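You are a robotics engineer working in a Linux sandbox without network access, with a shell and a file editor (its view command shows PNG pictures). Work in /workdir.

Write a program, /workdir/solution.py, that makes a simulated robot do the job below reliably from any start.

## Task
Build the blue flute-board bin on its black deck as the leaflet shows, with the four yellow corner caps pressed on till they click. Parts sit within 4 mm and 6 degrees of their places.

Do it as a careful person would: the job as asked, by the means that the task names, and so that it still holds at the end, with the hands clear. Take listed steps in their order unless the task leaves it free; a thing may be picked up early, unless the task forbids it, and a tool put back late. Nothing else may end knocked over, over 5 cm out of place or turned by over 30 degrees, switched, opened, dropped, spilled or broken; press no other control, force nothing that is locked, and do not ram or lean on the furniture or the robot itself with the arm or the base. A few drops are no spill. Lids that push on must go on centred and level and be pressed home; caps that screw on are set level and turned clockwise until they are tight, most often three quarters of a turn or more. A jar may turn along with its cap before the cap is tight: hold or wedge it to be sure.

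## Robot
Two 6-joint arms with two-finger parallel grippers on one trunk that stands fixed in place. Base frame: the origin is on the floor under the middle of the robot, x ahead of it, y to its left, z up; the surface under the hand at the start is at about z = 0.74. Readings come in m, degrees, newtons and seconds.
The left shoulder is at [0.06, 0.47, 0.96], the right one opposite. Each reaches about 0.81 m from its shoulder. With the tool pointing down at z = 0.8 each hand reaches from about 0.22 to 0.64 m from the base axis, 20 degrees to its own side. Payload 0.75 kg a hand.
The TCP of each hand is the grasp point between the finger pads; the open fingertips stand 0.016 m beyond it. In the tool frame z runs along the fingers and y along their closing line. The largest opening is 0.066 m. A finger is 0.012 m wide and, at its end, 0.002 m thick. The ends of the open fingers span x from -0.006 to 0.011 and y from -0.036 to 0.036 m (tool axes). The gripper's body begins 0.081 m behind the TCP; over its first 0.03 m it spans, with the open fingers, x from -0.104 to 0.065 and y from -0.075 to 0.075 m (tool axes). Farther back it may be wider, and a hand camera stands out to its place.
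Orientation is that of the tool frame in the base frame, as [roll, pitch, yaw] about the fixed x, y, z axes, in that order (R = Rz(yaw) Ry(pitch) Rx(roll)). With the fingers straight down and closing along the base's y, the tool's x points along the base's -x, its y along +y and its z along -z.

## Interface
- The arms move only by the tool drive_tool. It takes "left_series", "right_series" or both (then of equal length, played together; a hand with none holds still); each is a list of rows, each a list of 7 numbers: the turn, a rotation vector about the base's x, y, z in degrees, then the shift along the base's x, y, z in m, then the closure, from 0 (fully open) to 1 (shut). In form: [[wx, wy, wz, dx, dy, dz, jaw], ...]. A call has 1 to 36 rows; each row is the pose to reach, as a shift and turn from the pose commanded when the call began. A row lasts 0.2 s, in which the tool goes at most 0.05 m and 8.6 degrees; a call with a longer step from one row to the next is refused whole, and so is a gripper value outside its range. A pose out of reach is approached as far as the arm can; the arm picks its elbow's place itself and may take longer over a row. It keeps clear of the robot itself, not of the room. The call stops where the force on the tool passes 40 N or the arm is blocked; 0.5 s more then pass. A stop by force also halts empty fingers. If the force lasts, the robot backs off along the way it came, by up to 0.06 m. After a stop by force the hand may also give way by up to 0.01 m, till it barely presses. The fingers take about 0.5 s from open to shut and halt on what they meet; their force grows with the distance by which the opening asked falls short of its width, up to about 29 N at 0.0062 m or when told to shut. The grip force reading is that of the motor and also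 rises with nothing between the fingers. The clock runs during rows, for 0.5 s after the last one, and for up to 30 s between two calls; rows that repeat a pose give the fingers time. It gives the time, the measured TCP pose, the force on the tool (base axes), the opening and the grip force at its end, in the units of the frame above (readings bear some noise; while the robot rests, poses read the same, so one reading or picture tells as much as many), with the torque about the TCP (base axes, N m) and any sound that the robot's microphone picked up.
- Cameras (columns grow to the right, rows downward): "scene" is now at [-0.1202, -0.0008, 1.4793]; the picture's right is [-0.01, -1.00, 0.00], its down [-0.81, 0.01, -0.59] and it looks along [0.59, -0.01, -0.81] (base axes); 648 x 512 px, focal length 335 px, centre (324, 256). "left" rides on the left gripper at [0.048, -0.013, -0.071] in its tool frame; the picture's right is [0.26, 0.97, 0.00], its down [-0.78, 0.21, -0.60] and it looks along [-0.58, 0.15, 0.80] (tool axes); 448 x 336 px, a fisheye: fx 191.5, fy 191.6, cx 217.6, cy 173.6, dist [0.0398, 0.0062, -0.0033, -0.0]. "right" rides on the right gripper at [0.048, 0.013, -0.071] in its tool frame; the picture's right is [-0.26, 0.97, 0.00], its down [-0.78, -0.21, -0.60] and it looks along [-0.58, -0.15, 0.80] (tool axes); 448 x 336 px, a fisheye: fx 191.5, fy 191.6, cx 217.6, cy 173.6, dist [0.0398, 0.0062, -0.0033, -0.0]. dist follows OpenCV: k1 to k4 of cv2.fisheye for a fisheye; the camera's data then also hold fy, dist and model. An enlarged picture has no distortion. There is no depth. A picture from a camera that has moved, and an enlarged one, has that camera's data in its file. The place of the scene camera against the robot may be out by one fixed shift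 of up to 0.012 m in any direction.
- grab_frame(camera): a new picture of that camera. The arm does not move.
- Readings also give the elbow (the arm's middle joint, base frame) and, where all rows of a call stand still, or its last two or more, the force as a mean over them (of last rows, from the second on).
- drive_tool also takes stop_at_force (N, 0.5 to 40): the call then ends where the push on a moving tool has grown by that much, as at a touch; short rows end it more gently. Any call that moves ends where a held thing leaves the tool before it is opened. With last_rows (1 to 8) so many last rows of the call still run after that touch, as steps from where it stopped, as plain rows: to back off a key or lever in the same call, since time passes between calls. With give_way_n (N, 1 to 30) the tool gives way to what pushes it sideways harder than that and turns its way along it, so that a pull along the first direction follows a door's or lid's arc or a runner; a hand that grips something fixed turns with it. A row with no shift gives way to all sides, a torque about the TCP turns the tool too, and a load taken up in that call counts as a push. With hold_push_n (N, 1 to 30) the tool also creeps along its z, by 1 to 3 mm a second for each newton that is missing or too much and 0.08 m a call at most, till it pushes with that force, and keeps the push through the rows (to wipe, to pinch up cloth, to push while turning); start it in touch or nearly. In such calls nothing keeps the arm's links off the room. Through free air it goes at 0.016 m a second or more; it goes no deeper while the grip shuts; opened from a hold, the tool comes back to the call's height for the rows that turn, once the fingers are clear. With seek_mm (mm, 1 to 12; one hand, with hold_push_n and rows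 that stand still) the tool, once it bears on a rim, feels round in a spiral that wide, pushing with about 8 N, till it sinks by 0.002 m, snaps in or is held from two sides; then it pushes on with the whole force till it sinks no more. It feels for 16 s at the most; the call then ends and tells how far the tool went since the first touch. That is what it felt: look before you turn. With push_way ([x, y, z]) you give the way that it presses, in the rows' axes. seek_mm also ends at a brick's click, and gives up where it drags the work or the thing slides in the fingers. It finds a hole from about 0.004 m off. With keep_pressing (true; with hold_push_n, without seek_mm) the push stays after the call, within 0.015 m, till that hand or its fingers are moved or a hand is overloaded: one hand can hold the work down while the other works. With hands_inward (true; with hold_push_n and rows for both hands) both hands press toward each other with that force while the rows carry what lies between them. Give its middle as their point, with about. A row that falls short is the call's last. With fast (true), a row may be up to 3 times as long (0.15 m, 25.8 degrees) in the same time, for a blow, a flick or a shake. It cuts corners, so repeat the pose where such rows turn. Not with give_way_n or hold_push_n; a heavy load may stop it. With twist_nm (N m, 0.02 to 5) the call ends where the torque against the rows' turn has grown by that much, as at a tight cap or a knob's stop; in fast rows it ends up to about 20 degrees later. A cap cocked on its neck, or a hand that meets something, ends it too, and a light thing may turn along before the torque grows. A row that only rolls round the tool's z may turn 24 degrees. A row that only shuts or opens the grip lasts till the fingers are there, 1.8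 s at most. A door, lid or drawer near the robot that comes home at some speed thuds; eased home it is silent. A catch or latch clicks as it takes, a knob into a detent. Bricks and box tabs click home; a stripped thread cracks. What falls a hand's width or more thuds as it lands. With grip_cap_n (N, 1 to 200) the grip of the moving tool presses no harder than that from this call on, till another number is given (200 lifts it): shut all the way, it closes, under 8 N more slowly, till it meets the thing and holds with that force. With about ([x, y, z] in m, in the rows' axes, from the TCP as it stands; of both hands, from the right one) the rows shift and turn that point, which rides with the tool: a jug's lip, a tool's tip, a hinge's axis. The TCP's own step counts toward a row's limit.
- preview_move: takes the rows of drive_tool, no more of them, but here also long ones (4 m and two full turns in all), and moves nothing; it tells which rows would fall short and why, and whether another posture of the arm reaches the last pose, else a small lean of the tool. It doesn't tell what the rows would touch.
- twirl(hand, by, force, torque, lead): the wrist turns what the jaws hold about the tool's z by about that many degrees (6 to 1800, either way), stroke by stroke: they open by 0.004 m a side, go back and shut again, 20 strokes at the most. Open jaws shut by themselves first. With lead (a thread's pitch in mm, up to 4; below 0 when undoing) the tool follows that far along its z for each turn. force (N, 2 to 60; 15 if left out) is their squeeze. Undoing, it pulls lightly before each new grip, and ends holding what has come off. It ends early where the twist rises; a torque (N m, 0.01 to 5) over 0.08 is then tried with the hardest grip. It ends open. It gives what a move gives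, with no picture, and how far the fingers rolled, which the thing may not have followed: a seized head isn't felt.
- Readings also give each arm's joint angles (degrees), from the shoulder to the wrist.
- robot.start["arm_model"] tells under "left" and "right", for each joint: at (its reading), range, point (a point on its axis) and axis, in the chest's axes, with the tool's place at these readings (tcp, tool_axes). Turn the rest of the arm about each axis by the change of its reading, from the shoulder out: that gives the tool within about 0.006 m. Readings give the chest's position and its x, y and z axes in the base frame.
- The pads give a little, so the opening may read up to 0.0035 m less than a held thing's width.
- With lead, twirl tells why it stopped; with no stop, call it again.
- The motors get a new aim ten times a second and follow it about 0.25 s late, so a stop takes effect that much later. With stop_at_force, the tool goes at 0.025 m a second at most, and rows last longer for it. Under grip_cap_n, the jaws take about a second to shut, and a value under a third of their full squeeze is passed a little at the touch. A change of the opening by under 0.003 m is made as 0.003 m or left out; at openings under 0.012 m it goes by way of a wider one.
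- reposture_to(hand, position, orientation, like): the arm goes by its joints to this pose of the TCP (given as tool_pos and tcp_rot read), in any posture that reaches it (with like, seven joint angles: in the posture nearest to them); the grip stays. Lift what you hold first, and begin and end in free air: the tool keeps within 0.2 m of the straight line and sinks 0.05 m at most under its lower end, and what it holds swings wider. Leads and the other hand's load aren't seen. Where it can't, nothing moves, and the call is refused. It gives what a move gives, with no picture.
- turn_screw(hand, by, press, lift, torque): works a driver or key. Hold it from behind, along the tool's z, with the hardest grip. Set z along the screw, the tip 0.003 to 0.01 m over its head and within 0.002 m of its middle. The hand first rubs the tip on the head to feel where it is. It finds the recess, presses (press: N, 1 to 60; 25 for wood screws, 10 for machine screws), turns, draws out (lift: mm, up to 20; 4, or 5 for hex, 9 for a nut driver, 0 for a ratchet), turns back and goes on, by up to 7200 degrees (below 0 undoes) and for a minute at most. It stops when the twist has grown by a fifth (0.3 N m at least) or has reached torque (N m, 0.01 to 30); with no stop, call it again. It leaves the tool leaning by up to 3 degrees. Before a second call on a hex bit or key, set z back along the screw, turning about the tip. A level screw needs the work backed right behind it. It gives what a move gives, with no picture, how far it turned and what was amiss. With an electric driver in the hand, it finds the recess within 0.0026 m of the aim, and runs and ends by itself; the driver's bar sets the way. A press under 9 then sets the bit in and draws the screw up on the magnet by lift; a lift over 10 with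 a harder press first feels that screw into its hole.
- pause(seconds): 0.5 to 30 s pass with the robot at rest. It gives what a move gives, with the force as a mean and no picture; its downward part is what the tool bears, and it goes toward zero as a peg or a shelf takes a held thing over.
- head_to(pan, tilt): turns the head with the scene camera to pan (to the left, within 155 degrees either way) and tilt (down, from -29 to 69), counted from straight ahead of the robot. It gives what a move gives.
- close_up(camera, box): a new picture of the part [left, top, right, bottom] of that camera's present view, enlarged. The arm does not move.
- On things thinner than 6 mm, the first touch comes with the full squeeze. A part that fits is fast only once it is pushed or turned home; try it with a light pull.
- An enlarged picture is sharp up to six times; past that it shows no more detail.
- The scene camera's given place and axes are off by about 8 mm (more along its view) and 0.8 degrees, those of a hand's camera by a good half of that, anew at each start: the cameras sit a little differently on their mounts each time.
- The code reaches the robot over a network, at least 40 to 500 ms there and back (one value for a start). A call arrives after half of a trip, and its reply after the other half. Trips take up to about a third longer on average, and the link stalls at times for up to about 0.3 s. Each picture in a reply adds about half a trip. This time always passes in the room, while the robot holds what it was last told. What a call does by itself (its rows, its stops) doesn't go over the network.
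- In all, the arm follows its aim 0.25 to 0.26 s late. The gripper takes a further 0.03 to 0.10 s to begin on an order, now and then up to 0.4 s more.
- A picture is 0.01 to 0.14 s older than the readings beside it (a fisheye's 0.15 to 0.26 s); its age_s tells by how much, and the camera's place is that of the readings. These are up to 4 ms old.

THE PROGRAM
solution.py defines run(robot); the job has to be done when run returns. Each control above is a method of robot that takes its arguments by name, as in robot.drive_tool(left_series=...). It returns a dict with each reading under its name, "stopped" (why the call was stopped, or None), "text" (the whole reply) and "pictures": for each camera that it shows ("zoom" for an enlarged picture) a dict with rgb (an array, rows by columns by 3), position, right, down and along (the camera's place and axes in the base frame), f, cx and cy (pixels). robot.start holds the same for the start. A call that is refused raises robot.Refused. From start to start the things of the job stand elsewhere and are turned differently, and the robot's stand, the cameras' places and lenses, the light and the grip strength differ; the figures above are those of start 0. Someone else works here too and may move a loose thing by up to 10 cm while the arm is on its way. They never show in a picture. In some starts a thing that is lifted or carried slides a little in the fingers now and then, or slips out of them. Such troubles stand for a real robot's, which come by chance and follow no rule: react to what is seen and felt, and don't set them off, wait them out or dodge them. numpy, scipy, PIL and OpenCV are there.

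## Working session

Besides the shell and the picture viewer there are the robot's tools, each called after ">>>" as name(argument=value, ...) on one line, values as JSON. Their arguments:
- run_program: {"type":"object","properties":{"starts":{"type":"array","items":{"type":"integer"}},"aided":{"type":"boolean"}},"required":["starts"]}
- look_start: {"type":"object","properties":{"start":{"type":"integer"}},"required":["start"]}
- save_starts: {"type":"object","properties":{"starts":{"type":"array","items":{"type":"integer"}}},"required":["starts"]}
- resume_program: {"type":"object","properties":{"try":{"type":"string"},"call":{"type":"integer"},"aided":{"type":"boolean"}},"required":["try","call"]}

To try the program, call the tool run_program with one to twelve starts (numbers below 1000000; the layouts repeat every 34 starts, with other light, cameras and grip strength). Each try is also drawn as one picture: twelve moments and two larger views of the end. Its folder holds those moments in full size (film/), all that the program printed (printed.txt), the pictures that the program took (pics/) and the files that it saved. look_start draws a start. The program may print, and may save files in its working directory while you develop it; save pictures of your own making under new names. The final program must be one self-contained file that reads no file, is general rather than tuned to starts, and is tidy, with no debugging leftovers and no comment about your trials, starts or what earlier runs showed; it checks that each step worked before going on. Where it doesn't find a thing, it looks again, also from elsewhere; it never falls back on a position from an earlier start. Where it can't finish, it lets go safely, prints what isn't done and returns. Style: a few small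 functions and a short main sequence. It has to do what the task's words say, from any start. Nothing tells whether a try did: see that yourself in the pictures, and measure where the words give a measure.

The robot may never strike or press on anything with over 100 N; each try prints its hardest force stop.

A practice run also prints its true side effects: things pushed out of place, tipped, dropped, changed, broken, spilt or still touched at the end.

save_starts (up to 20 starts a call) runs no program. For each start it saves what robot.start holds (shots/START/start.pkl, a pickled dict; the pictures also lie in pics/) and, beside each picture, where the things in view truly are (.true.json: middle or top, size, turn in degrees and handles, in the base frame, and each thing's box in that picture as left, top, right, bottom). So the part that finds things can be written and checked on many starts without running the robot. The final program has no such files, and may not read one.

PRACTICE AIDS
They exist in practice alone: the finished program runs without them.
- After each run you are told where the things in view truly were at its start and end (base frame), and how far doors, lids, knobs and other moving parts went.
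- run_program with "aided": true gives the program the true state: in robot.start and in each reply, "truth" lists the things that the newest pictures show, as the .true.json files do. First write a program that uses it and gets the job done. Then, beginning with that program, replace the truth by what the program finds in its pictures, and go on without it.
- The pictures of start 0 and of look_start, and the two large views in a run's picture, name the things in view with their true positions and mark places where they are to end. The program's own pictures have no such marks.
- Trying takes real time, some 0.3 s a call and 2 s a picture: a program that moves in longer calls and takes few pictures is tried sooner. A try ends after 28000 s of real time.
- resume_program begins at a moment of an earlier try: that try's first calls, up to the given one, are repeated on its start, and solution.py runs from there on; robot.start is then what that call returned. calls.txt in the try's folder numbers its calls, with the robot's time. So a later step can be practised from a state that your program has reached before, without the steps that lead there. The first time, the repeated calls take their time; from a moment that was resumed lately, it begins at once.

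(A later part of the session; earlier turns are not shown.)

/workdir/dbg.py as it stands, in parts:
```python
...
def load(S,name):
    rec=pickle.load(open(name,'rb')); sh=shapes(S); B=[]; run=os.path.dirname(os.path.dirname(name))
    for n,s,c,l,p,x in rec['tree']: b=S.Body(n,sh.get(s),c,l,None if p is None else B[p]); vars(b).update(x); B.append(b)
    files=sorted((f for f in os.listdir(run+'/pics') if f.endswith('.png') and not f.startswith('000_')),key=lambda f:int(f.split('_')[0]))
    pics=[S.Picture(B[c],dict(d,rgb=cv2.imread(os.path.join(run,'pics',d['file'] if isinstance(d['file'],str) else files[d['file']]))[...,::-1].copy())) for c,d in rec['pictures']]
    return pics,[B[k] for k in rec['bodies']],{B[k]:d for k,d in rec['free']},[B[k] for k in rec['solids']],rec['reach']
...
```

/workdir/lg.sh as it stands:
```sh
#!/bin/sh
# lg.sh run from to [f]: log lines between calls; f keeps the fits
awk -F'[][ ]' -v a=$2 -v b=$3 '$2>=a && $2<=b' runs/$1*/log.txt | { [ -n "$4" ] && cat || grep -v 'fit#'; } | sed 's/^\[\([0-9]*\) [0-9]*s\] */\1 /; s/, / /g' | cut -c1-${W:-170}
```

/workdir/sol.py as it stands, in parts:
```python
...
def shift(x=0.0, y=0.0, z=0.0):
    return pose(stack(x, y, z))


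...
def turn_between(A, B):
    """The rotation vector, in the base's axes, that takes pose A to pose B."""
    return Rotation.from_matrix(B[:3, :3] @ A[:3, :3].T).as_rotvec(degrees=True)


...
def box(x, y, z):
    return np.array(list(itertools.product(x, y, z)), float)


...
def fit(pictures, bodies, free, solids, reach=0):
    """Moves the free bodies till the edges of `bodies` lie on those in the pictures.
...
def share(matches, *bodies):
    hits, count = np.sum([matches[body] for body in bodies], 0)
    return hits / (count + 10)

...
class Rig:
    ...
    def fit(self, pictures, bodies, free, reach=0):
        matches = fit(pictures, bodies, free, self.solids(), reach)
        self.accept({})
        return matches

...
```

```bash
cd /workdir && W=330 ./lg.sh 050_start49 0 170 f | sed 's/ [a-z][a-z]=0.00//g' | cut -c1-250 | head -120
```

```text
3 fit#000 0.1s fi=0.63 fi=0.74 | left[-0.2 -2.0 2.4 -0.0 0.1 0.1]
6 fit#001 0.0s fi=0.74 fi=0.73 | right[0.2 -0.0 -7.6 -0.1 0.0 0.2]
10 SURVEY
13 fit#002 3.3s ra=0.92 di=0.82 wa=0.85 wa=0.82 wa=0.76 wa=0.59 de=0.87 st=0.93 po=0.61 po=0.45 po=0.56 po=0.38 | scene[3.6 -4.5 5.0 -0.2 -0.2 0.1] rack[0.6 1.2 0.0 0.0 -0.0 -0.8] stand[1.7 1.1 -0.0 0.0 0.0 0.5]
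13 fit#003 2.2s ra=0.92 di=0.80 wa=0.84 wa=0.81 wa=0.76 wa=0.58 de=0.87 st=0.93 po=0.62 po=0.44 po=0.57 po=0.38 | 
13 fit#004 3.6s ra=0.92 di=0.82 wa=0.83 wa=0.82 wa=0.75 wa=0.57 de=0.87 st=0.94 po=0.63 po=0.45 po=0.58 po=0.38 ca=0.48 ca=0.71 ca=0.73 ca=0.65 ch=0.93 ch=0.94 | cap[-1.0 0.1 -0.0 -0.0 0.0 0.0] channel[-0.7 0.9 0.0 -0.0 0.0 0.6] channel[1.0 -0.4 0.0 
14 fit#005 0.1s po=0.64 po=0.46 po=0.67 po=0.44 | 
14 fit#006 0.1s po=0.61 po=0.60 po=0.59 po=0.59 | 
14 fit#007 0.1s po=0.82 po=0.82 po=0.79 po=0.82 | 
14 fit#008 0.1s po=0.89 po=0.57 po=0.87 po=0.58 | 
14 DRAG left deck (624,147,-59) lean 10 head 31 tilt 0 cost 0.0 (624,147,-59) -> (606,68,-45) 5
18 fit#009 0.3s ra=0.75 di=0.15 wa=0.51 wa=0.64 wa=0.70 wa=0.65 de=0.92 ca=0.29 | hand[-22.9 10.5 3.2 3.4 2.3 -10.0]
18 fit#010 0.2s ra=0.75 di=0.15 wa=0.51 wa=0.65 wa=0.70 wa=0.60 de=0.92 ca=0.29 | 
18 fit#011 0.2s ra=0.75 di=0.15 wa=0.51 wa=0.64 wa=0.70 wa=0.65 de=0.92 ca=0.29 | hand[-22.9 10.5 3.2 3.4 2.3 -10.0]
18 fit#012 0.3s ra=0.75 di=0.15 wa=0.51 wa=0.65 wa=0.70 wa=0.60 de=0.92 ca=0.29 | 
21 fit#013 0.4s de=0.87 ca=0.67 ch=0.82 | 
25 fit#014 0.4s de=0.83 ca=0.58 ch=0.81 | hand[2.2 0.5 2.0 -0.3 -0.8 -0.4]
30 fit#015 0.4s de=0.85 ca=0.58 ch=0.84 | 
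38 press 5 sank 0.1 F [13.6 -12.6 10.7] opening 7.7
43 SURVEY
46 fit#016 1.8s ra=0.90 di=0.77 wa=0.85 wa=0.77 wa=0.74 wa=0.56 de=0.84 st=0.93 po=0.86 po=0.79 po=0.78 po=0.72 ca=0.53 ca=0.66 ca=0.67 ca=0.68 ch=0.93 ch=0.94 | deck[-3.0 -2.4 -0.1 -0.0 -0.0 -0.6]
47 fit#017 0.1s po=0.90 po=0.86 po=0.91 po=0.85 | 
47 fit#018 0.1s po=0.68 po=0.62 po=0.69 po=0.63 | 
47 fit#019 0.1s po=0.61 po=0.46 po=0.61 po=0.43 | 
47 fit#020 0.1s po=0.84 po=0.63 po=0.88 po=0.60 | 
47 TAKE right post (716,-204,-75) lean 45 head 15 tilt 0 cost 2.8
51 fit#021 0.2s st=0.17 po=0.14 po=0.10 po=0.19 po=0.38 | hand[-3.9 -2.8 2.2 4.5 0.4 0.7]
51 fit#022 0.3s st=0.09 po=0.10 po=0.04 po=0.14 po=0.34 | hand[-0.3 -1.2 -0.4 -0.5 0.0 0.1]
51 fit#023 0.2s st=0.17 po=0.14 po=0.10 po=0.19 po=0.38 | hand[-3.9 -2.8 2.2 4.5 0.4 0.7]
51 fit#024 0.2s st=0.09 po=0.10 po=0.04 po=0.14 po=0.34 | hand[-0.3 -1.2 -0.4 -0.5 0.0 0.1]
54 fit#025 0.8s po=0.30 st=0.54 po=0.35 po=0.52 po=0.74 | hand[-1.9 -1.9 3.4 0.4 -0.1 -0.5]
54 fit#026 0.7s po=0.30 st=0.55 po=0.32 po=0.54 po=0.69 | hand[1.6 1.6 1.4 0.4 -0.3 -0.7] post[-0.4 -0.7 -0.0 -0.3 0.2 0.1]
54 fit#027 0.7s po=0.30 st=0.58 po=0.33 po=0.49 po=0.68 | hand[-0.9 4.9 -9.0 -0.4 -0.4 -1.6] post[-0.5 -0.8 0.0 -0.3 0.2 0.1]
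54 TROUBLE the post is not where it was
58 SURVEY
61 fit#028 1.7s ra=0.89 di=0.86 wa=0.81 wa=0.81 wa=0.77 wa=0.59 de=0.84 st=0.93 po=0.87 po=0.78 po=0.79 po=0.77 ca=0.56 ca=0.68 ca=0.67 ca=0.68 ch=0.93 ch=0.95 | 
62 fit#029 0.2s po=0.89 po=0.86 po=0.91 po=0.89 | 
62 fit#030 0.2s po=0.68 po=0.64 po=0.69 po=0.62 | 
62 fit#031 0.2s po=0.60 po=0.48 po=0.63 po=0.46 | 
62 fit#032 0.1s po=0.86 po=0.64 po=0.87 po=0.64 | 
62 TAKE right post (700,-151,15) lean 45 head 15 tilt 0 cost 2.9
66 fit#033 0.5s de=0.45 st=0.12 po=0.22 po=0.03 po=0.25 po=0.21 | hand[-6.8 14.1 -10.1 0.9 0.6 0.3]
66 fit#034 0.4s de=0.44 st=0.12 po=0.21 po=0.02 po=0.25 po=0.22 | 
66 fit#035 0.5s de=0.48 st=0.08 po=0.21 po=0.03 po=0.24 po=0.18 | hand[-9.2 11.8 -8.4 5.0 -0.2 0.7]
66 fit#036 0.3s de=0.46 st=0.08 po=0.22 po=0.03 po=0.27 po=0.19 | 
69 fit#037 1.1s po=0.43 de=0.83 st=0.51 po=0.39 po=0.31 po=0.40 | hand[-1.7 0.1 -0.9 -0.2 0.1 0.1]
69 fit#038 1.4s po=0.45 de=0.79 st=0.51 po=0.39 po=0.31 po=0.40 | hand[-1.9 0.1 -1.2 -0.4 0.3 0.0]
69 fit#039 0.9s po=0.49 de=0.70 st=0.38 po=0.41 po=0.28 po=0.58 | hand[6.2 4.2 -18.4 -5.1 1.6 -3.5]
76 fit#040 1.4s po=0.36 de=0.79 st=0.42 po=0.33 po=0.41 po=0.40 | hand[4.2 -2.4 -2.0 0.1 1.1 0.8] post[0.3 -0.0 0.0 -0.0 1.1 0.6]
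76 fit#041 1.7s po=0.52 de=0.82 st=0.39 po=0.34 po=0.42 po=0.39 | hand[6.5 -3.3 1.3 0.2 0.9 0.8] post[-3.2 1.4 0.0 -0.3 -0.3 -0.3] post[0.1 -0.1 -0.0 0.0 -0.1 1.2] post[1.2 1.4 -0.0 0.0 1.1 0.5]
76 fit#042 2.3s po=0.31 de=0.82 st=0.42 po=0.38 po=0.20 po=0.45 | hand[0.9 -1.2 11.9 -1.9 1.1 -0.9] post[-2.6 1.4 -0.0 0.1 -0.0 -0.1] post[0.8 -0.1 0.1 -0.1 1.4 -4.4]
83 fit#043 0.8s po=0.45 de=0.81 st=0.38 po=0.37 po=0.19 po=0.32 | hand[-0.3 -0.2 4.1 -0.8 0.6 0.5] post[0.0 0.0 -0.0 -0.1 -0.1 -0.7] post[0.2 -0.5 -0.1 0.2 -0.3 1.6]
83 fit#044 0.9s po=0.43 de=0.78 st=0.37 po=0.36 po=0.17 po=0.38 | hand[1.8 1.5 3.9 -0.7 0.3 -0.3] post[-2.6 1.3 -0.1 -0.0 -0.2 -0.4] post[-0.1 0.0 0.1 -0.1 0.1 -1.2] post[-3.9 0.9 -0.0 -0.3 -1.1 0.9]
83 fit#045 0.9s po=0.47 de=0.81 st=0.40 po=0.34 po=0.33 po=0.34 | hand[-1.3 0.6 5.4 -1.0 0.5 -0.1] post[-4.3 2.5 0.1 0.2 -0.2 -0.2] post[4.8 -3.0 -0.0 0.1 0.1 0.1] post[-1.0 -0.8 0.0 0.1 0.1 8.0] post[-3.9 0.2 -0.1 -0.1 -0.6 -8.5]
88 TROUBLE the post is not between the fingers
93 SURVEY
96 fit#046 1.7s ra=0.90 di=0.78 wa=0.85 wa=0.78 wa=0.75 wa=0.59 de=0.85 st=0.93 po=0.85 po=0.78 po=0.81 po=0.71 ca=0.56 ca=0.67 ca=0.67 ca=0.67 ch=0.93 ch=0.94 | post[0.4 -0.6 0.1 0.2 0.4 1.4] post[-3.3 0.0 -0.1 0.0 -1.0 -1.7]
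97 fit#047 0.1s po=0.92 po=0.86 po=0.91 po=0.82 | post[0.5 -0.3 0.1 -0.1 0.1 2.2] post[-0.2 -0.3 -0.0 0.4 -0.0 -1.8]
97 fit#048 0.1s po=0.68 po=0.63 po=0.69 po=0.62 | post[-0.3 -0.4 0.1 0.2 0.0 2.2] post[-0.3 0.2 -0.0 -0.1 -0.4 -1.8]
97 fit#049 0.1s po=0.58 po=0.44 po=0.60 po=0.45 | post[-0.5 0.3 0.0 0.0 -0.2 2.3] post[0.2 0.4 -0.0 -0.3 0.0 -1.8]
97 fit#050 0.1s po=0.84 po=0.61 po=0.80 po=0.61 | post[0.3 0.5 0.1 -0.1 -0.1 2.4] post[0.4 -0.2 -0.0 0.0 0.3 -1.8]
97 TAKE right post (698,-150,19) lean 45 head 18 tilt 0 cost 4.9
101 fit#051 0.3s de=0.45 po=0.19 po=0.04 po=0.07 po=0.30 | hand[-6.5 6.8 4.8 -0.4 -0.7 -2.0]
101 fit#052 0.2s de=0.34 po=0.37 po=0.13 po=0.09 po=0.39 | hand[-10.6 -7.9 -5.8 0.0 0.4 -2.3]
101 fit#053 0.2s de=0.37 st=0.03 po=0.11 po=0.14 po=0.13 po=0.30 | hand[-5.4 12.5 1.4 3.5 -0.4 0.9]
101 fit#054 0.2s de=0.36 st=0.03 po=0.11 po=0.13 po=0.13 po=0.33 | 
104 fit#055 0.9s po=0.54 de=0.80 st=0.70 po=0.72 po=0.25 po=0.56 | hand[1.4 -1.7 -0.6 -2.0 0.4 0.6]
104 fit#056 0.8s po=0.59 de=0.77 st=0.68 po=0.72 po=0.25 po=0.56 | hand[1.5 -3.2 -2.2 -3.0 0.3 0.3]
104 fit#057 0.8s po=0.60 de=0.78 st=0.67 po=0.69 po=0.38 po=0.56 | hand[1.1 -2.8 -0.3 -3.6 0.5 0.1] post[-0.8 -1.5 0.0 -0.7 0.3 -0.0]
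111 fit#058 1.0s po=0.52 de=0.73 st=0.44 po=0.39 po=0.19 po=0.44 | hand[0.6 0.7 -5.1 0.1 -0.6 0.5] post[-0.1 -0.1 0.0 -0.1 -0.2 -2.7]
111 fit#059 0.9s po=0.50 de=0.74 st=0.44 po=0.37 po=0.17 po=0.44 | hand[1.0 0.9 -5.1 0.2 -0.8 0.6] post[-0.7 0.8 -0.0 -0.5 0.1 0.2] post[0.0 -0.1 0.0 0.1 -0.3 -3.7] post[0.1 0.5 -0.0 0.1 0.0 0.7]
111 fit#060 0.9s po=0.28 de=0.78 st=0.45 po=0.22 po=0.31 po=0.34 | hand[2.3 5.9 -4.1 1.8 -2.8 3.0] post[-4.2 3.1 -0.0 -0.3 0.1 0.0] post[-0.9 0.1 0.0 -0.1 -0.1 17.2]
115 says ['stopped in row 4 (right hand): the force on the tool passed its limit at 40 N (the readings are from after the stop); the commanded pose is now the me']
115 TROUBLE the right arm has stopped: stopped in row 4 (right hand): the force on the tool passed its limit at 40 N (the readings are from after the stop); the commanded pose is now the measured one
121 SURVEY
124 fit#061 2.3s ra=0.91 di=0.75 wa=0.84 wa=0.79 wa=0.75 wa=0.57 de=0.84 st=0.94 po=0.84 po=0.78 po=0.63 po=0.72 ca=0.52 ca=0.67 ca=0.67 ca=0.68 ch=0.93 ch=0.94 | post[-0.1 -0.1 0.0 0.0 0.1 1.0] post[-0.1 0.5 -0.0 0.0 -0.3 -0.9] post[0.2 -0.2 -0.0 -0
125 fit#062 0.1s po=0.90 po=0.86 po=0.85 po=0.80 | post[0.0 0.1 0.0 0.1 0.1 1.6] post[-0.4 0.7 -0.0 0.4 -0.2 -2.2]
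125 fit#063 0.1s po=0.67 po=0.63 po=0.66 po=0.55 | post[0.1 0.0 0.0 0.2 -0.1 1.5] post[0.6 0.2 -0.0 -0.3 -0.3 -2.4]
125 fit#064 0.1s po=0.60 po=0.47 po=0.54 po=0.40 | post[0.1 -0.1 0.0 0.0 -0.2 1.7] post[0.1 -0.5 -0.0 -0.3 0.3 -1.9]
125 fit#065 0.1s po=0.83 po=0.61 po=0.76 po=0.61 | post[-0.1 -0.0 0.0 -0.1 0.1 1.7] post[-0.7 -0.4 -0.0 0.2 0.4 -2.1]
125 TAKE right post (714,-203,-74) lean 45 head 15 tilt 0 cost 5.0
129 fit#066 0.2s st=0.28 po=0.31 po=0.11 po=0.07 po=0.25 | hand[-5.2 2.7 10.5 -0.6 0.5 -0.1]
129 fit#067 0.2s st=0.15 po=0.21 po=0.19 po=0.08 po=0.33 | hand[-0.7 -5.5 3.1 -2.3 -0.1 -2.7]
129 fit#068 0.3s st=0.19 po=0.20 po=0.04 po=0.33 po=0.20 | hand[-16.3 17.3 6.5 4.9 1.3 1.5]
129 fit#069 0.2s st=0.14 po=0.20 po=0.02 po=0.22 po=0.40 | hand[4.2 -2.4 7.8 0.1 0.1 0.2]
132 fit#070 0.7s po=0.42 st=0.68 po=0.38 po=0.52 po=0.69 | hand[-1.1 -0.4 -0.9 -0.2 0.3 0.1]
132 fit#071 0.7s po=0.44 st=0.66 po=0.40 po=0.51 po=0.69 | hand[-0.7 -0.6 -1.4 -0.2 0.2 0.5] post[-2.2 1.6 -0.0 -0.2 -0.3 0.0] post[-0.7 0.4 -0.0 0.2 0.3 -0.3]
132 fit#072 0.8s po=0.28 st=0.70 po=0.38 po=0.49 po=0.60 | hand[-3.1 14.0 -17.8 1.6 0.0 1.9] post[-1.0 -0.2 0.0 -0.1 0.1 -6.6] post[-0.6 -1.4 0.0 -0.5 0.2 0.2]
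139 fit#073 0.7s po=0.35 st=0.49 po=0.37 po=0.39 po=0.55 | hand[1.1 -0.8 0.5 -0.3 -0.6 -0.4] post[-0.4 -1.1 -0.1 0.6 0.0 -1.2]
139 fit#074 0.7s po=0.37 st=0.60 po=0.33 po=0.58 po=0.58 | hand[-3.0 -2.8 2.2 1.4 -0.6 1.6] post[-0.8 -1.7 -0.1 0.2 0.4 -1.3] post[0.4 -0.1 -0.0 0.1 0.1 0.7] post[-0.7 0.3 0.3 -0.1 -0.1 -0.5] post[0.4 0.9 -0.2 0.2 -0.1 0.1]
139 fit#075 1.0s po=0.26 st=0.65 po=0.32 po=0.42 po=0.62 | hand[3.7 5.7 -2.2 1.5 -0.1 1.7] post[1.9 2.5 0.0 0.1 0.2 -1.1] post[6.5 -3.1 0.0 0.1 0.1 0.3] post[-0.8 -1.9 0.2 -0.7 0.2 -0.2]
139 TROUBLE the post is not where it was
144 SURVEY
147 fit#076 1.8s ra=0.90 di=0.84 wa=0.86 wa=0.79 wa=0.76 wa=0.57 de=0.84 st=0.93 po=0.87 po=0.71 po=0.72 po=0.72 ca=0.51 ca=0.70 ca=0.68 ca=0.64 ch=0.93 ch=0.94 | 
148 fit#077 0.1s po=0.92 po=0.80 po=0.90 po=0.81 | post[-0.1 -0.3 -0.0 0.3 -0.1 -0.9]
148 fit#078 0.1s po=0.69 po=0.59 po=0.68 po=0.58 | post[-0.4 0.0 -0.0 -0.2 -0.3 -0.8]
148 fit#079 0.1s po=0.61 po=0.44 po=0.58 po=0.43 | post[0.1 0.3 -0.0 -0.3 0.1 -0.8]
148 fit#080 0.2s po=0.85 po=0.57 po=0.81 po=0.61 | post[0.6 -0.2 -0.0 0.1 0.2 -0.8]
148 TAKE right post (728,-256,15) lean 30 head 15 tilt 0 cost 2.0
152 fit#081 0.3s st=0.78 po=0.84 po=0.46 po=0.64 po=0.12 | hand[-0.8 19.0 25.3 1.8 -0.5 2.4]
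152 fit#082 0.4s st=0.78 po=0.83 po=0.48 po=0.66 po=0.12 | 
152 fit#083 0.2s st=0.78 po=0.84 po=0.49 po=0.62 po=0.08 | hand[-26.2 22.6 20.6 1.8 1.3 -1.7]
152 fit#084 0.2s st=0.80 po=0.83 po=0.46 po=0.66 po=0.12 | 
155 fit#085 0.6s po=0.88 st=0.80 po=0.76 po=0.85 po=0.73 | post[-0.4 -1.0 0.0 -0.5 0.1 0.2] post[0.8 -0.4 -0.0 -0.2 -0.2 0.4]
162 fit#086 0.6s po=0.11 st=0.80 po=0.90 po=0.87 po=0.82 | hand[0.6 2.2 0.6 -0.5 0.4 -0.3] post[-1.1 0.1 -0.0 -0.2 -0.2 -0.2]
162 fit#087 0.8s po=0.13 st=0.71 po=0.93 po=0.88 po=0.84 | hand[0.6 2.2 1.0 -0.7 0.5 -0.3] post[-1.8 -2.7 -0.0 0.1 -0.2 -1.6] post[-0.3 -1.0 0.1 -0.4 0.1 -0.5]
162 fit#088 0.6s po=0.15 st=0.74 po=0.93 po=0.88 po=0.84 | hand[0.6 2.2 1.0 -0.7 0.5 -0.3] post[-2.2 -4.1 -0.0 -0.3 0.0 0.2] stand[0.8 0.1 -0.0 -0.0 -0.0 -0.1] post[0.1 -0.7 -0.0 0.0 -0.0 0.0] post[0.3 -1.2 0.1 -0.5 0.2 -0.5]
162 TROUBLE the post is not where it was
```

```bash
cd /workdir && awk '/TAKE.*cap/{p=1} p' runs/050_start43/log.txt | grep -vE 'fit#|SURVEY' | sed 's/^\[\([0-9]*\) [0-9]*s\] */\1 /; s/, / /g' | cut -c1-150 | head -110
```

```text
1005 TAKE right cap (375,-8,0) lean 10 head 0 tilt 0 cost 0.0
1029 INSERT cap (100,-70,90) joints [45 50 58 -11 67 49]
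1036 offset [-0.9 -7.3 42.1 0.0 -0.2 0.6] grip [0.4 -0.3 0.7] lean [0.3 -0.3] Fz 1.5
1041 offset [1.5 1.9 15.9 0.2 -0.5 -0.4] grip [0.4 -0.3 0.6] lean [0.3 -0.3] Fz 4.9
1046 offset [0.9 0.2 14.6 -0.0 -0.0 0.1] grip [0.4 -0.3 0.6] lean [0.3 -0.3] Fz 4.7
1050 offset [0.3 0.3 2.3 0.1 -0.2 -0.2] grip [0.4 -0.2 0.7] lean [0.4 0.2] Fz 5.3
1052 press 10 sank 1.5 F [2.1 2.7 12.6] opening 28.7
1053 says ['heard: snap']
1054 press 15 sank 1.1 F [-4.8 -4.6 14.9] opening 28.6
1059 seated [0.2 0.2 0.4 -0.0 0.3 -0.1]
1064 DRAG right short wall (520,-99,-1) lean 10 head -1 tilt 0 cost 0.0 (521,1,-91) -> (354,-40,-9) 12
1087 press 5 sank 0.0 F [6.7 5.1 13.6] opening 2.9
1095 TAKE right cap (294,-188,-10) lean 10 head 110 tilt 0 cost 0.2
1118 INSERT cap (-100,-70,-30) joints [61 28 93 2 52 -20]
1125 offset [-6.0 -0.5 46.4 -0.1 0.9 1.0] grip [-0.5 -0.1 0.2] lean [-0.2 -0.1] Fz -1.7
1130 offset [-0.2 0.0 12.3 0.0 0.2 -0.2] grip [-0.5 -0.2 0.0] lean [-0.3 -0.0] Fz 5.3
1134 offset [-0.4 0.3 2.4 -0.1 -0.2 0.2] grip [-0.5 -0.2 -0.0] lean [-0.3 -0.3] Fz 5.1
1136 press 10 sank 1.2 F [1.3 0.3 14.1] opening 28.9
1138 press 15 sank 1.4 F [5.3 6.7 19.3] opening 28.8
1140 press 20 sank 1.5 F [4.5 7.8 21.3] opening 28.6
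1142 press 26 sank 2.5 F [2.6 4.5 23.4] opening 27.2
1144 press 32 sank 0.3 F [6.2 9.3 33.8] opening 27.2
1144 TROUBLE the cap does not go home
1151 DIFFERS ['cap(252,-423,3) e[9.0 14.0 -1.0] a-0 tilt7']
1151 LAY cap (500,-480,-60)
1165 POSTURE cap (494,-473,-10) 30 True
1165 TAKE right cap (493,-473,-10) lean 10 head 50 tilt 0 cost 0.0
1190 INSERT cap (-100,70,-0) joints [69 55 47 -5 70 21]
1197 offset [-20.7 18.4 52.0 0.7 1.6 0.9] grip [-0.6 -0.1 0.6] lean [-0.0 0.2] Fz -1.8
1202 offset [-0.6 -1.6 10.1 -0.4 0.2 -0.2] grip [-0.5 -0.3 0.7] lean [-0.0 0.1] Fz 2.3
1207 offset [-0.3 0.7 13.3 -0.2 -0.1 -0.1] grip [-0.6 -0.2 0.6] lean [-0.0 0.3] Fz 4.1
1211 offset [-0.2 0.4 2.1 0.1 0.2 -0.2] grip [-0.5 -0.4 0.7] lean [-0.5 0.8] Fz 4.3
1213 press 10 sank 0.8 F [5.1 13.6 18.0] opening 28.6
1215 press 15 sank 0.1 F [5.5 13.9 21.3] opening 28.5
1217 press 20 sank 1.3 F [5.0 9.5 22.2] opening 28.5
1219 press 26 sank 3.7 F [7.6 14.2 27.4] opening 27.2
1220 says ['stopped in row 7 (right hand): the force on the tool passed its limit at 40 N (the readings are from after the stop); the commanded pose i
1220 press 32 sank 0.1 F [0.5 1.3 6.2] opening 27.1
1220 TROUBLE the cap does not go home
1228 DIFFERS ['cap(251,-427,-4) e[10.0 18.0 0.0] a0 tilt9']
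1228 LAY cap (520,-460,-120)
1242 POSTURE cap (508,-451,-17) 30 True
1242 TAKE right cap (507,-451,-17) lean 10 head -47 tilt 0 cost 0.0
1265 INSERT cap (-100,-70,60) joints [67 30 90 -12 55 53]
1272 offset [7.1 21.5 49.1 0.5 -0.6 0.6] grip [-0.2 0.1 0.4] lean [0.1 0.3] Fz 5.1
1277 offset [0.1 -0.3 13.6 0.0 -0.4 -0.3] grip [-0.2 0.0 0.5] lean [-0.2 0.1] Fz 4.8
1281 offset [0.5 0.0 2.6 0.1 -0.1 -0.0] grip [-0.3 0.1 0.5] lean [0.4 0.3] Fz 5.8
1283 press 10 sank 1.3 F [0.9 -1.0 12.1] opening 28.8
1285 press 15 sank 0.0 F [1.4 2.5 18.2] opening 28.8
1287 press 20 sank 0.8 F [2.0 5.2 23.1] opening 28.7
1289 press 26 sank 2.3 F [-0.5 -3.5 21.2] opening 28.6
1290 says ['heard: snap']
1291 press 32 sank 10.2 F [2.5 5.8 21.4] opening 27.1
1296 seated [0.0 0.1 0.4 0.0 -0.1 -0.0]
1302 TAKE right cap (694,-281,9) lean 30 head 9 tilt 0 cost 1.5
1329 INSERT cap (-100,70,30) joints [76 49 63 -31 56 70]
1336 offset [-2.2 20.9 44.8 -0.1 1.1 0.5] grip [-0.5 -0.1 -0.0] lean [-0.2 0.2] Fz -7.3
1341 offset [-0.7 -1.6 10.3 -0.5 0.3 -0.3] grip [-0.5 -0.1 0.1] lean [-0.0 0.3] Fz 4.8
1346 offset [0.1 0.1 12.2 0.1 0.1 -0.0] grip [-0.5 -0.2 -0.0] lean [-0.1 0.3] Fz 4.5
1350 offset [-0.1 0.1 3.1 0.2 0.0 -0.3] grip [-0.4 -0.2 0.0] lean [-0.2 0.5] Fz 5.0
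1352 press 10 sank 1.9 F [3.8 13.3 15.0] opening 29.0
1354 press 15 sank 0.1 F [2.9 12.7 19.2] opening 29.0
1356 press 20 sank 1.0 F [1.3 7.4 20.7] opening 29.0
1358 press 26 sank 1.6 F [3.6 12.2 24.9] opening 29.0
1360 press 32 sank 3.3 F [5.8 16.7 26.4] opening 28.8
1360 TROUBLE the cap does not go home
1367 DIFFERS ['cap(254,-426,157) e[6.0 18.0 -3.0] a-0 tilt28']
1367 LAY cap (520,-460,60)
1381 POSTURE cap (518,-459,-13) 30 True
1381 TAKE right cap (518,-459,-13) lean 10 head -43 tilt 0 cost 0.0
1409 INSERT cap (-100,70,120) joints [67 53 51 1 68 -15]
1416 offset [24.2 3.7 50.1 -0.8 -1.6 1.3] grip [-0.5 -0.7 0.1] lean [0.2 0.1] Fz -2.0
1421 offset [-0.1 -0.5 14.6 0.2 0.1 -0.3] grip [-0.4 -0.8 0.4] lean [0.3 0.0] Fz 3.7
1425 offset [0.3 -1.7 9.1 -1.1 -1.2 0.3] grip [-0.4 -0.6 0.5] lean [0.4 -0.1] Fz 10.2
1430 offset [3.5 -2.9 13.3 0.4 0.5 -0.2] grip [-0.4 -0.8 0.5] lean [-0.2 0.3] Fz 4.3
1435 offset [-0.1 0.2 13.1 0.4 -0.0 0.2] grip [-0.5 -0.6 0.5] lean [-0.2 0.3] Fz 4.9
1439 offset [-0.4 0.1 1.5 0.2 0.3 -0.3] grip [-0.5 -0.6 0.6] lean [-0.5 0.3] Fz 5.6
1441 press 10 sank 0.3 F [0.0 0.4 14.1] opening 28.5
1443 press 15 sank -0.1 F [3.8 8.7 20.1] opening 28.5
1445 press 20 sank 0.1 F [-3.2 -7.8 19.2] opening 28.5
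1446 says ['heard: snap']
1447 press 26 sank 2.4 F [5.5 13.4 30.1] opening 28.1
1452 seated [0.5 0.1 -0.0 -0.0 0.2 0.1]
1457 TAKE right cap (688,-169,4) lean 40 head 34 tilt 0 cost 2.8
1481 INSERT cap (100,70,-0) joints [55 55 56 -36 42 56]
1488 offset [-7.8 10.7 43.5 0.5 1.0 0.3] grip [0.0 0.0 0.5] lean [-0.0 0.0] Fz -4.4
1493 offset [0.7 -1.2 10.8 -0.4 -0.0 -0.4] grip [0.1 -0.1 0.4] lean [0.3 0.3] Fz 4.5
1498 offset [1.0 0.0 12.1 0.1 -0.1 -0.3] grip [0.1 -0.1 0.4] lean [0.4 0.3] Fz 4.7
1503 offset [-1.9 -2.5 9.0 -0.8 0.3 0.2] grip [0.1 -0.2 0.3] lean [-0.1 0.4] Fz 2.7
1508 offset [0.4 1.6 15.8 -0.1 -0.0 0.3] grip [0.1 -0.1 0.4] lean [-0.1 0.4] Fz 5.1
1513 offset [-0.8 -0.1 11.9 0.1 0.1 -0.1] grip [0.1 -0.2 0.3] lean [0.2 0.4] Fz 4.1
1517 offset [-0.1 0.5 4.0 0.6 0.7 0.2] grip [0.1 -0.2 0.4] lean [0.1 0.4] Fz 5.0
1519 press 10 sank 2.9 F [-7.9 -10.9 9.9] opening 29.0
1520 says ['heard: snap']
1521 press 15 sank 1.3 F [3.6 3.0 16.4] opening 29.0
1526 seated [-0.1 0.2 -0.0 0.0 0.1 0.3]
```

```bash
cd /workdir && cat ov.py; python ov.py 050_start49 x1.3 21p 21 33 51 81
```

```text
"""ov.py run fit-numbers...: refit and draw"""
import sys,glob,numpy as np,cv2,time,sol as S,dbg
run=glob.glob('runs/'+sys.argv[1]+'*')[0]; rows=[]; scale=1.2
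for n in sys.argv[2:]:
    if n.startswith('x'): scale=float(n[1:]); continue
    pics,bodies,free,solids,reach=dbg.load(S,'%s/ov/%03d.pkl'%(run,int(n.rstrip('p')))); before={b:b.local for b in free}
    if not n.endswith('p'):
        t=time.time(); r=S.fit(pics,bodies,free,solids,reach); print(n,'%.2fs'%(time.time()-t),[(b.name,round(float(S.share(r,b)),2)) for b in r],[(b.name,dbg.delta(S,before[b],b.local).round(1).tolist()) for b in free])
    rows.append(dbg.row([dbg.overlay(S,p,bodies,solids,scale) for p in pics]))
W=max(r.shape[1] for r in rows); cv2.imwrite('v/m.png',np.vstack([np.pad(r,((0,0),(0,W-r.shape[1]),(0,0))) for r in rows])[...,::-1])
21 0.18s [('rack', 0.0), ('divider', 0.0), ('short wall', 0.0), ('short wall', 0.0), ('long wall', 0.0), ('long wall', 0.0), ('deck', 0.0), ('stand', 0.17), ('post', 0.14), ('post', 0.1), ('post', 0.19), ('post', 0.38), ('cap', 0.0), ('cap', 0.0), ('cap', 0.0), ('cap', 0.0), ('channel', 0.0), ('channel', 0.0)] [('right hand', [-3.9, -2.8, 2.2, 4.5, 0.4, 0.7])]
33 0.20s [('rack', 0.0), ('divider', 0.0), ('short wall', 0.0), ('short wall', 0.0), ('long wall', 0.0), ('long wall', 0.0), ('deck', 0.45), ('stand', 0.12), ('post', 0.22), ('post', 0.03), ('post', 0.25), ('post', 0.21), ('cap', 0.0), ('cap', 0.0), ('cap', 0.0), ('cap', 0.0), ('channel', 0.0), ('channel', 0.0)] [('right hand', [-6.8, 14.1, -10.1, 0.9, 0.6, 0.3])]
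51 0.20s [('rack', 0.0), ('divider', 0.0), ('short wall', 0.0), ('short wall', 0.0), ('long wall', 0.0), ('long wall', 0.0), ('deck', 0.45), ('stand', 0.0), ('post', 0.19), ('post', 0.04), ('post', 0.07), ('post', 0.3), ('cap', 0.0), ('cap', 0.0), ('cap', 0.0), ('cap', 0.0), ('channel', 0.0), ('channel', 0.0)] [('right hand', [-6.5, 6.8, 4.8, -0.4, -0.7, -2.0])]
81 0.19s [('rack', 0.0), ('divider', 0.0), ('short wall', 0.0), ('short wall', 0.0), ('long wall', 0.0), ('long wall', 0.0), ('deck', 0.0), ('stand', 0.78), ('post', 0.84), ('post', 0.46), ('post', 0.64), ('post', 0.12), ('cap', 0.0), ('cap', 0.0), ('cap', 0.0), ('cap', 0.0), ('channel', 0.0), ('channel', 0.0)] [('right hand', [-0.8, 19.0, 25.3, 1.8, -0.5, 2.4])]
```

View /workdir/v/m.png

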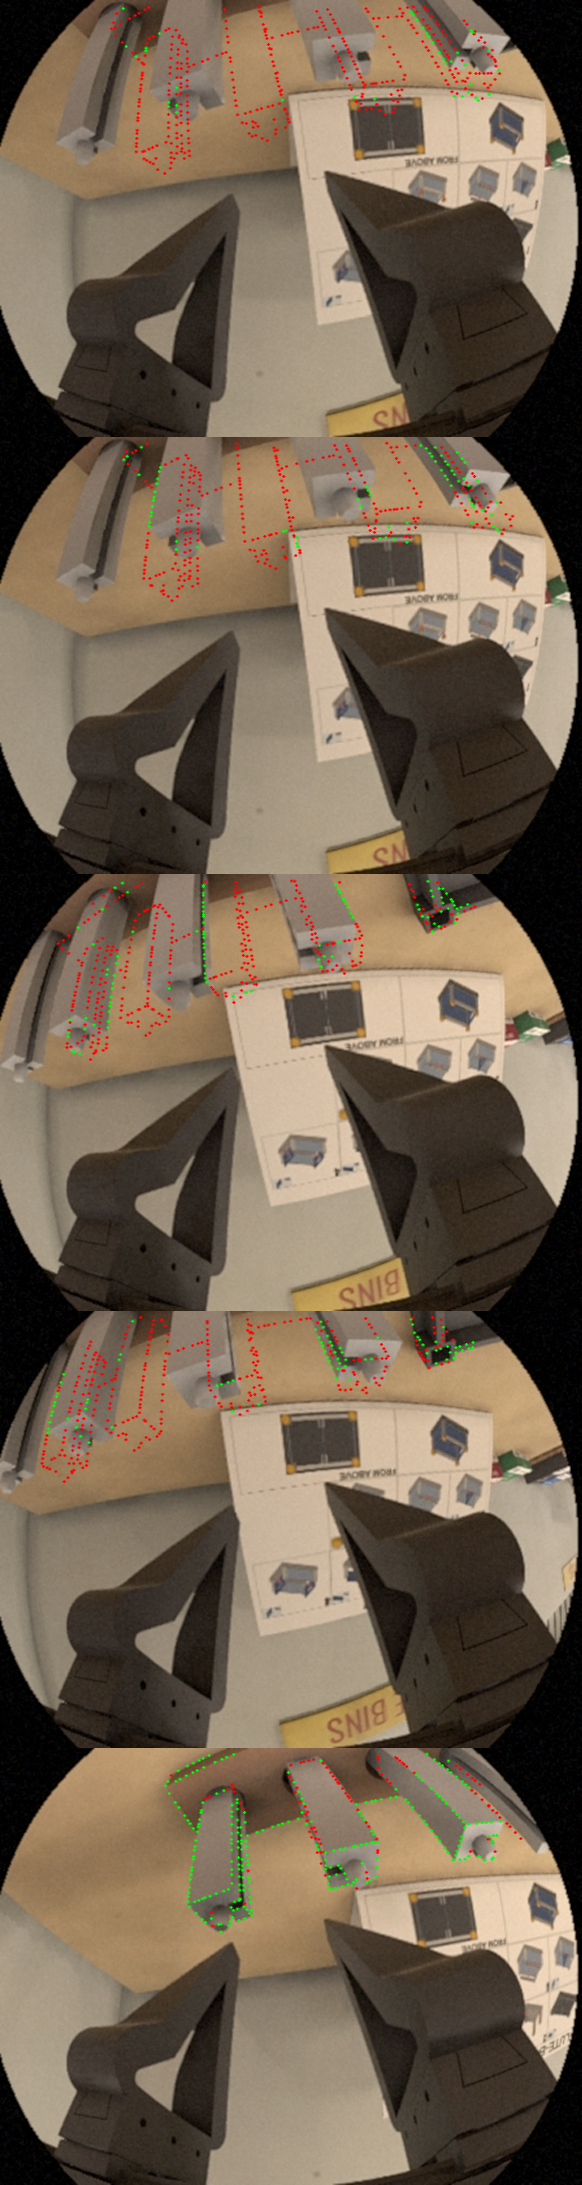

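```bash
cd /workdir && cat > t32.py <<'E'
"""shares of the recorded bearings"""
from t5 import *
import re
def cases(run):
    out=[]
    for f in sorted(glob.glob(f'runs/{run}/ov/*.pkl')):
        rec=pickle.load(open(f,'rb'))
        if rec['reach']==30 and len(rec['free'])==1: out.append((int(f[-7:-4]),tuple(d['file'] for c,d in rec['pictures'])))
    first={}
    for n,k in out: first.setdefault(k,[]).append(n)
    return list(first.values())
if __name__=='__main__':
  for run in sys.argv[1:]:
    res=[]
    for ns in cases(run):
        best=(0,0)
        for n in ns:
            pics,bodies,free,solids,reach=dbg.load(S,f'runs/{run}/ov/{n+1:03d}.pkl'); r=fit(pics,bodies,free,solids,reach); best=max(best,(share(r,*bodies),sum(c for h,c in r.values())))
        res.append((round(float(best[0]),2),int(best[1]),ns[0]))
    print(run,len(res),'median %.2f'%np.median([r[0] for r in res]),sorted(res)[:6],flush=True)
E
(python t32.py 050_start49 050_start43 050_start46 050_start51 050_start73 050_start78 > v/o1.txt &) ; python t32.py 049_start45 049_start35 049_start36 049_start40 049_start41 049_start42; sleep 10; cat v/o1.txt
```

```text
049_start45 41 median 0.76 [(0.65, 275, 349), (0.66, 624, 208), (0.68, 523, 189), (0.69, 681, 235), (0.69, 775, 283), (0.7, 592, 263)]
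049_start35 35 median 0.81 [(0.68, 371, 381), (0.71, 419, 501), (0.73, 74, 482), (0.73, 538, 323), (0.74, 414, 112), (0.74, 431, 456)]
049_start36 34 median 0.81 [(0.6, 40, 528), (0.64, 275, 280), (0.7, 440, 299), (0.75, 410, 248), (0.76, 331, 474), (0.76, 414, 483)]
049_start40 36 median 0.81 [(0.67, 604, 279), (0.68, 418, 259), (0.69, 513, 597), (0.73, 284, 220), (0.73, 524, 239), (0.75, 626, 212)]
049_start41 37 median 0.80 [(0.49, 27, 466), (0.62, 16, 518), (0.71, 388, 295), (0.74, 83, 502), (0.74, 407, 384), (0.75, 500, 236)]
049_start42 34 median 0.82 [(0.27, 5, 554), (0.66, 28, 527), (0.71, 265, 125), (0.71, 297, 356), (0.73, 536, 293), (0.74, 418, 274)]
050_start49 6 median 0.27 [(0.16, 349, 21), (0.23, 317, 66), (0.23, 427, 33), (0.31, 309, 51), (0.72, 354, 81), (0.86, 518, 9)]
050_start43 47 median 0.78 [(0.0, 0, 650), (0.5, 24, 750), (0.57, 27, 730), (0.62, 32, 610), (0.64, 54, 673), (0.64, 230, 292)]
050_start46 40 median 0.81 [(0.65, 289, 509), (0.71, 421, 314), (0.73, 346, 332), (0.74, 539, 229), (0.75, 441, 545), (0.75, 534, 425)]
050_start51 34 median 0.81 [(0.49, 29, 484), (0.56, 33, 527), (0.63, 425, 466), (0.65, 158, 390), (0.67, 338, 440), (0.67, 461, 535)]
050_start73 34 median 0.78 [(0.48, 224, 282), (0.57, 432, 205), (0.67, 362, 301), (0.69, 566, 516), (0.71, 296, 262), (0.71, 501, 508)]
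050_start78 33 median 0.80 [(0.49, 35, 488), (0.64, 93, 469), (0.72, 271, 344), (0.73, 473, 496), (0.74, 299, 71), (0.75, 423, 460)]
```

```bash
cd /workdir && cat > t33.py <<'E'
from t5 import *
for run,n in [('050_start49',21),('050_start49',33),('050_start49',51),('050_start49',66),('050_start73',282)]:
    pics,bodies,free,solids,reach=dbg.load(S,f'runs/{run}/ov/{n:03d}.pkl'); hand=list(free)[0]; T0=hand.local; res=[]; t=time.time()
    for d in box(*[(0,-25,25)]*3):
        hand.local=shift(*d)@T0
        r=[fit(pics,bodies,free,solids,reach) for reach in (30,10)][-1]
        res.append((round(float(share(r,*bodies)),2),d.tolist(),(hand.local-T0)[:3,3].round().tolist(),turn_between(T0,hand.local).round(1).tolist()))
    res.sort(reverse=True); print(n,'%.0fs'%(time.time()-t),sum(r[0]>res[0][0]-.1 for r in res),res[0],[r[0] for r in res]); print('    ',[r[1] for r in res if r[0]>res[0][0]-.1])
E
python t33.py
```

```text
21 10s 5 (0.85, [25.0, 25.0, 25.0], [27.0, 31.0, -4.0], [-2.6, 0.6, 0.8]) [0.85, 0.85, 0.85, 0.85, 0.85, 0.64, 0.64, 0.29, 0.28, 0.23, 0.22, 0.2, 0.19, 0.19, 0.19, 0.19, 0.19, 0.17, 0.17, 0.17, 0.17, 0.17, 0.16, 0.16, 0.15, 0.14, 0.13]
     [[25.0, 25.0, 25.0], [25.0, 25.0, 0.0], [25.0, 25.0, -25.0], [25.0, 0.0, 0.0], [0.0, 25.0, 0.0]]
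33 10s 5 (0.86, [25.0, 25.0, 25.0], [20.0, 33.0, -6.0], [-0.3, 0.9, 4.1]) [0.86, 0.86, 0.86, 0.86, 0.86, 0.55, 0.55, 0.55, 0.54, 0.37, 0.34, 0.29, 0.27, 0.24, 0.23, 0.23, 0.23, 0.22, 0.21, 0.2, 0.18, 0.16, 0.16, 0.15, 0.14, 0.14, 0.13]
     [[25.0, 25.0, 25.0], [25.0, 25.0, 0.0], [25.0, 25.0, -25.0], [0.0, 25.0, 0.0], [0.0, 25.0, -25.0]]
51 9s 6 (0.8, [25.0, 25.0, 0.0], [27.0, 23.0, -13.0], [-0.4, -0.1, 5.2]) [0.8, 0.8, 0.8, 0.8, 0.79, 0.79, 0.42, 0.41, 0.39, 0.31, 0.26, 0.26, 0.25, 0.25, 0.24, 0.21, 0.21, 0.2, 0.2, 0.19, 0.19, 0.18, 0.18, 0.18, 0.17, 0.14, 0.13]
     [[25.0, 25.0, 0.0], [25.0, 25.0, -25.0], [25.0, 0.0, -25.0], [0.0, 25.0, 0.0], [25.0, 25.0, 25.0], [25.0, 0.0, 0.0]]
66 9s 4 (0.85, [25.0, 25.0, -25.0], [21.0, 25.0, -28.0], [-0.3, 0.1, 1.2]) [0.85, 0.85, 0.85, 0.84, 0.59, 0.58, 0.46, 0.44, 0.42, 0.41, 0.36, 0.29, 0.25, 0.23, 0.23, 0.22, 0.22, 0.21, 0.2, 0.2, 0.19, 0.19, 0.18, 0.18, 0.18, 0.18, 0.17]
     [[25.0, 25.0, -25.0], [25.0, 0.0, -25.0], [0.0, 25.0, -25.0], [0.0, 25.0, 0.0]]
282 9s 20 (0.49, [-25.0, 0.0, -25.0], [-8.0, -19.0, 2.0], [1.6, -0.4, 1.0]) [0.49, 0.48, 0.48, 0.48, 0.48, 0.48, 0.48, 0.48, 0.48, 0.48, 0.48, 0.48, 0.48, 0.47, 0.47, 0.47, 0.47, 0.41, 0.41, 0.41, 0.3, 0.22, 0.2, 0.18, 0.18, 0.18, 0.17]
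     [[-25.0, 0.0, -25.0], [25.0, 0.0, -25.0], [25.0, -25.0, 25.0], [25.0, -25.0, -25.0], [0.0, 0.0, 25.0], [0.0, 0.0, 0.0], [0.0, 0.0, -25.0], [0.0, -25.0, 0.0], [0.0, -25.0, -25.0], [-25.0, 0.0, 0.0], [-25.0, -25.0, 25.0], [-25.0, -25.0, 0.0], [-25.0, -25.0, -25.0], [25.0, 0.0, 0.0], [25.0, -25.0, 0.0], [0.0, -25.0, 25.0], [-25.0, 0.0, 25.0], [25.0, 0.0, 25.0], [0.0, 25.0, 25.0], [-25.0, 25.0, 25.0]]
```

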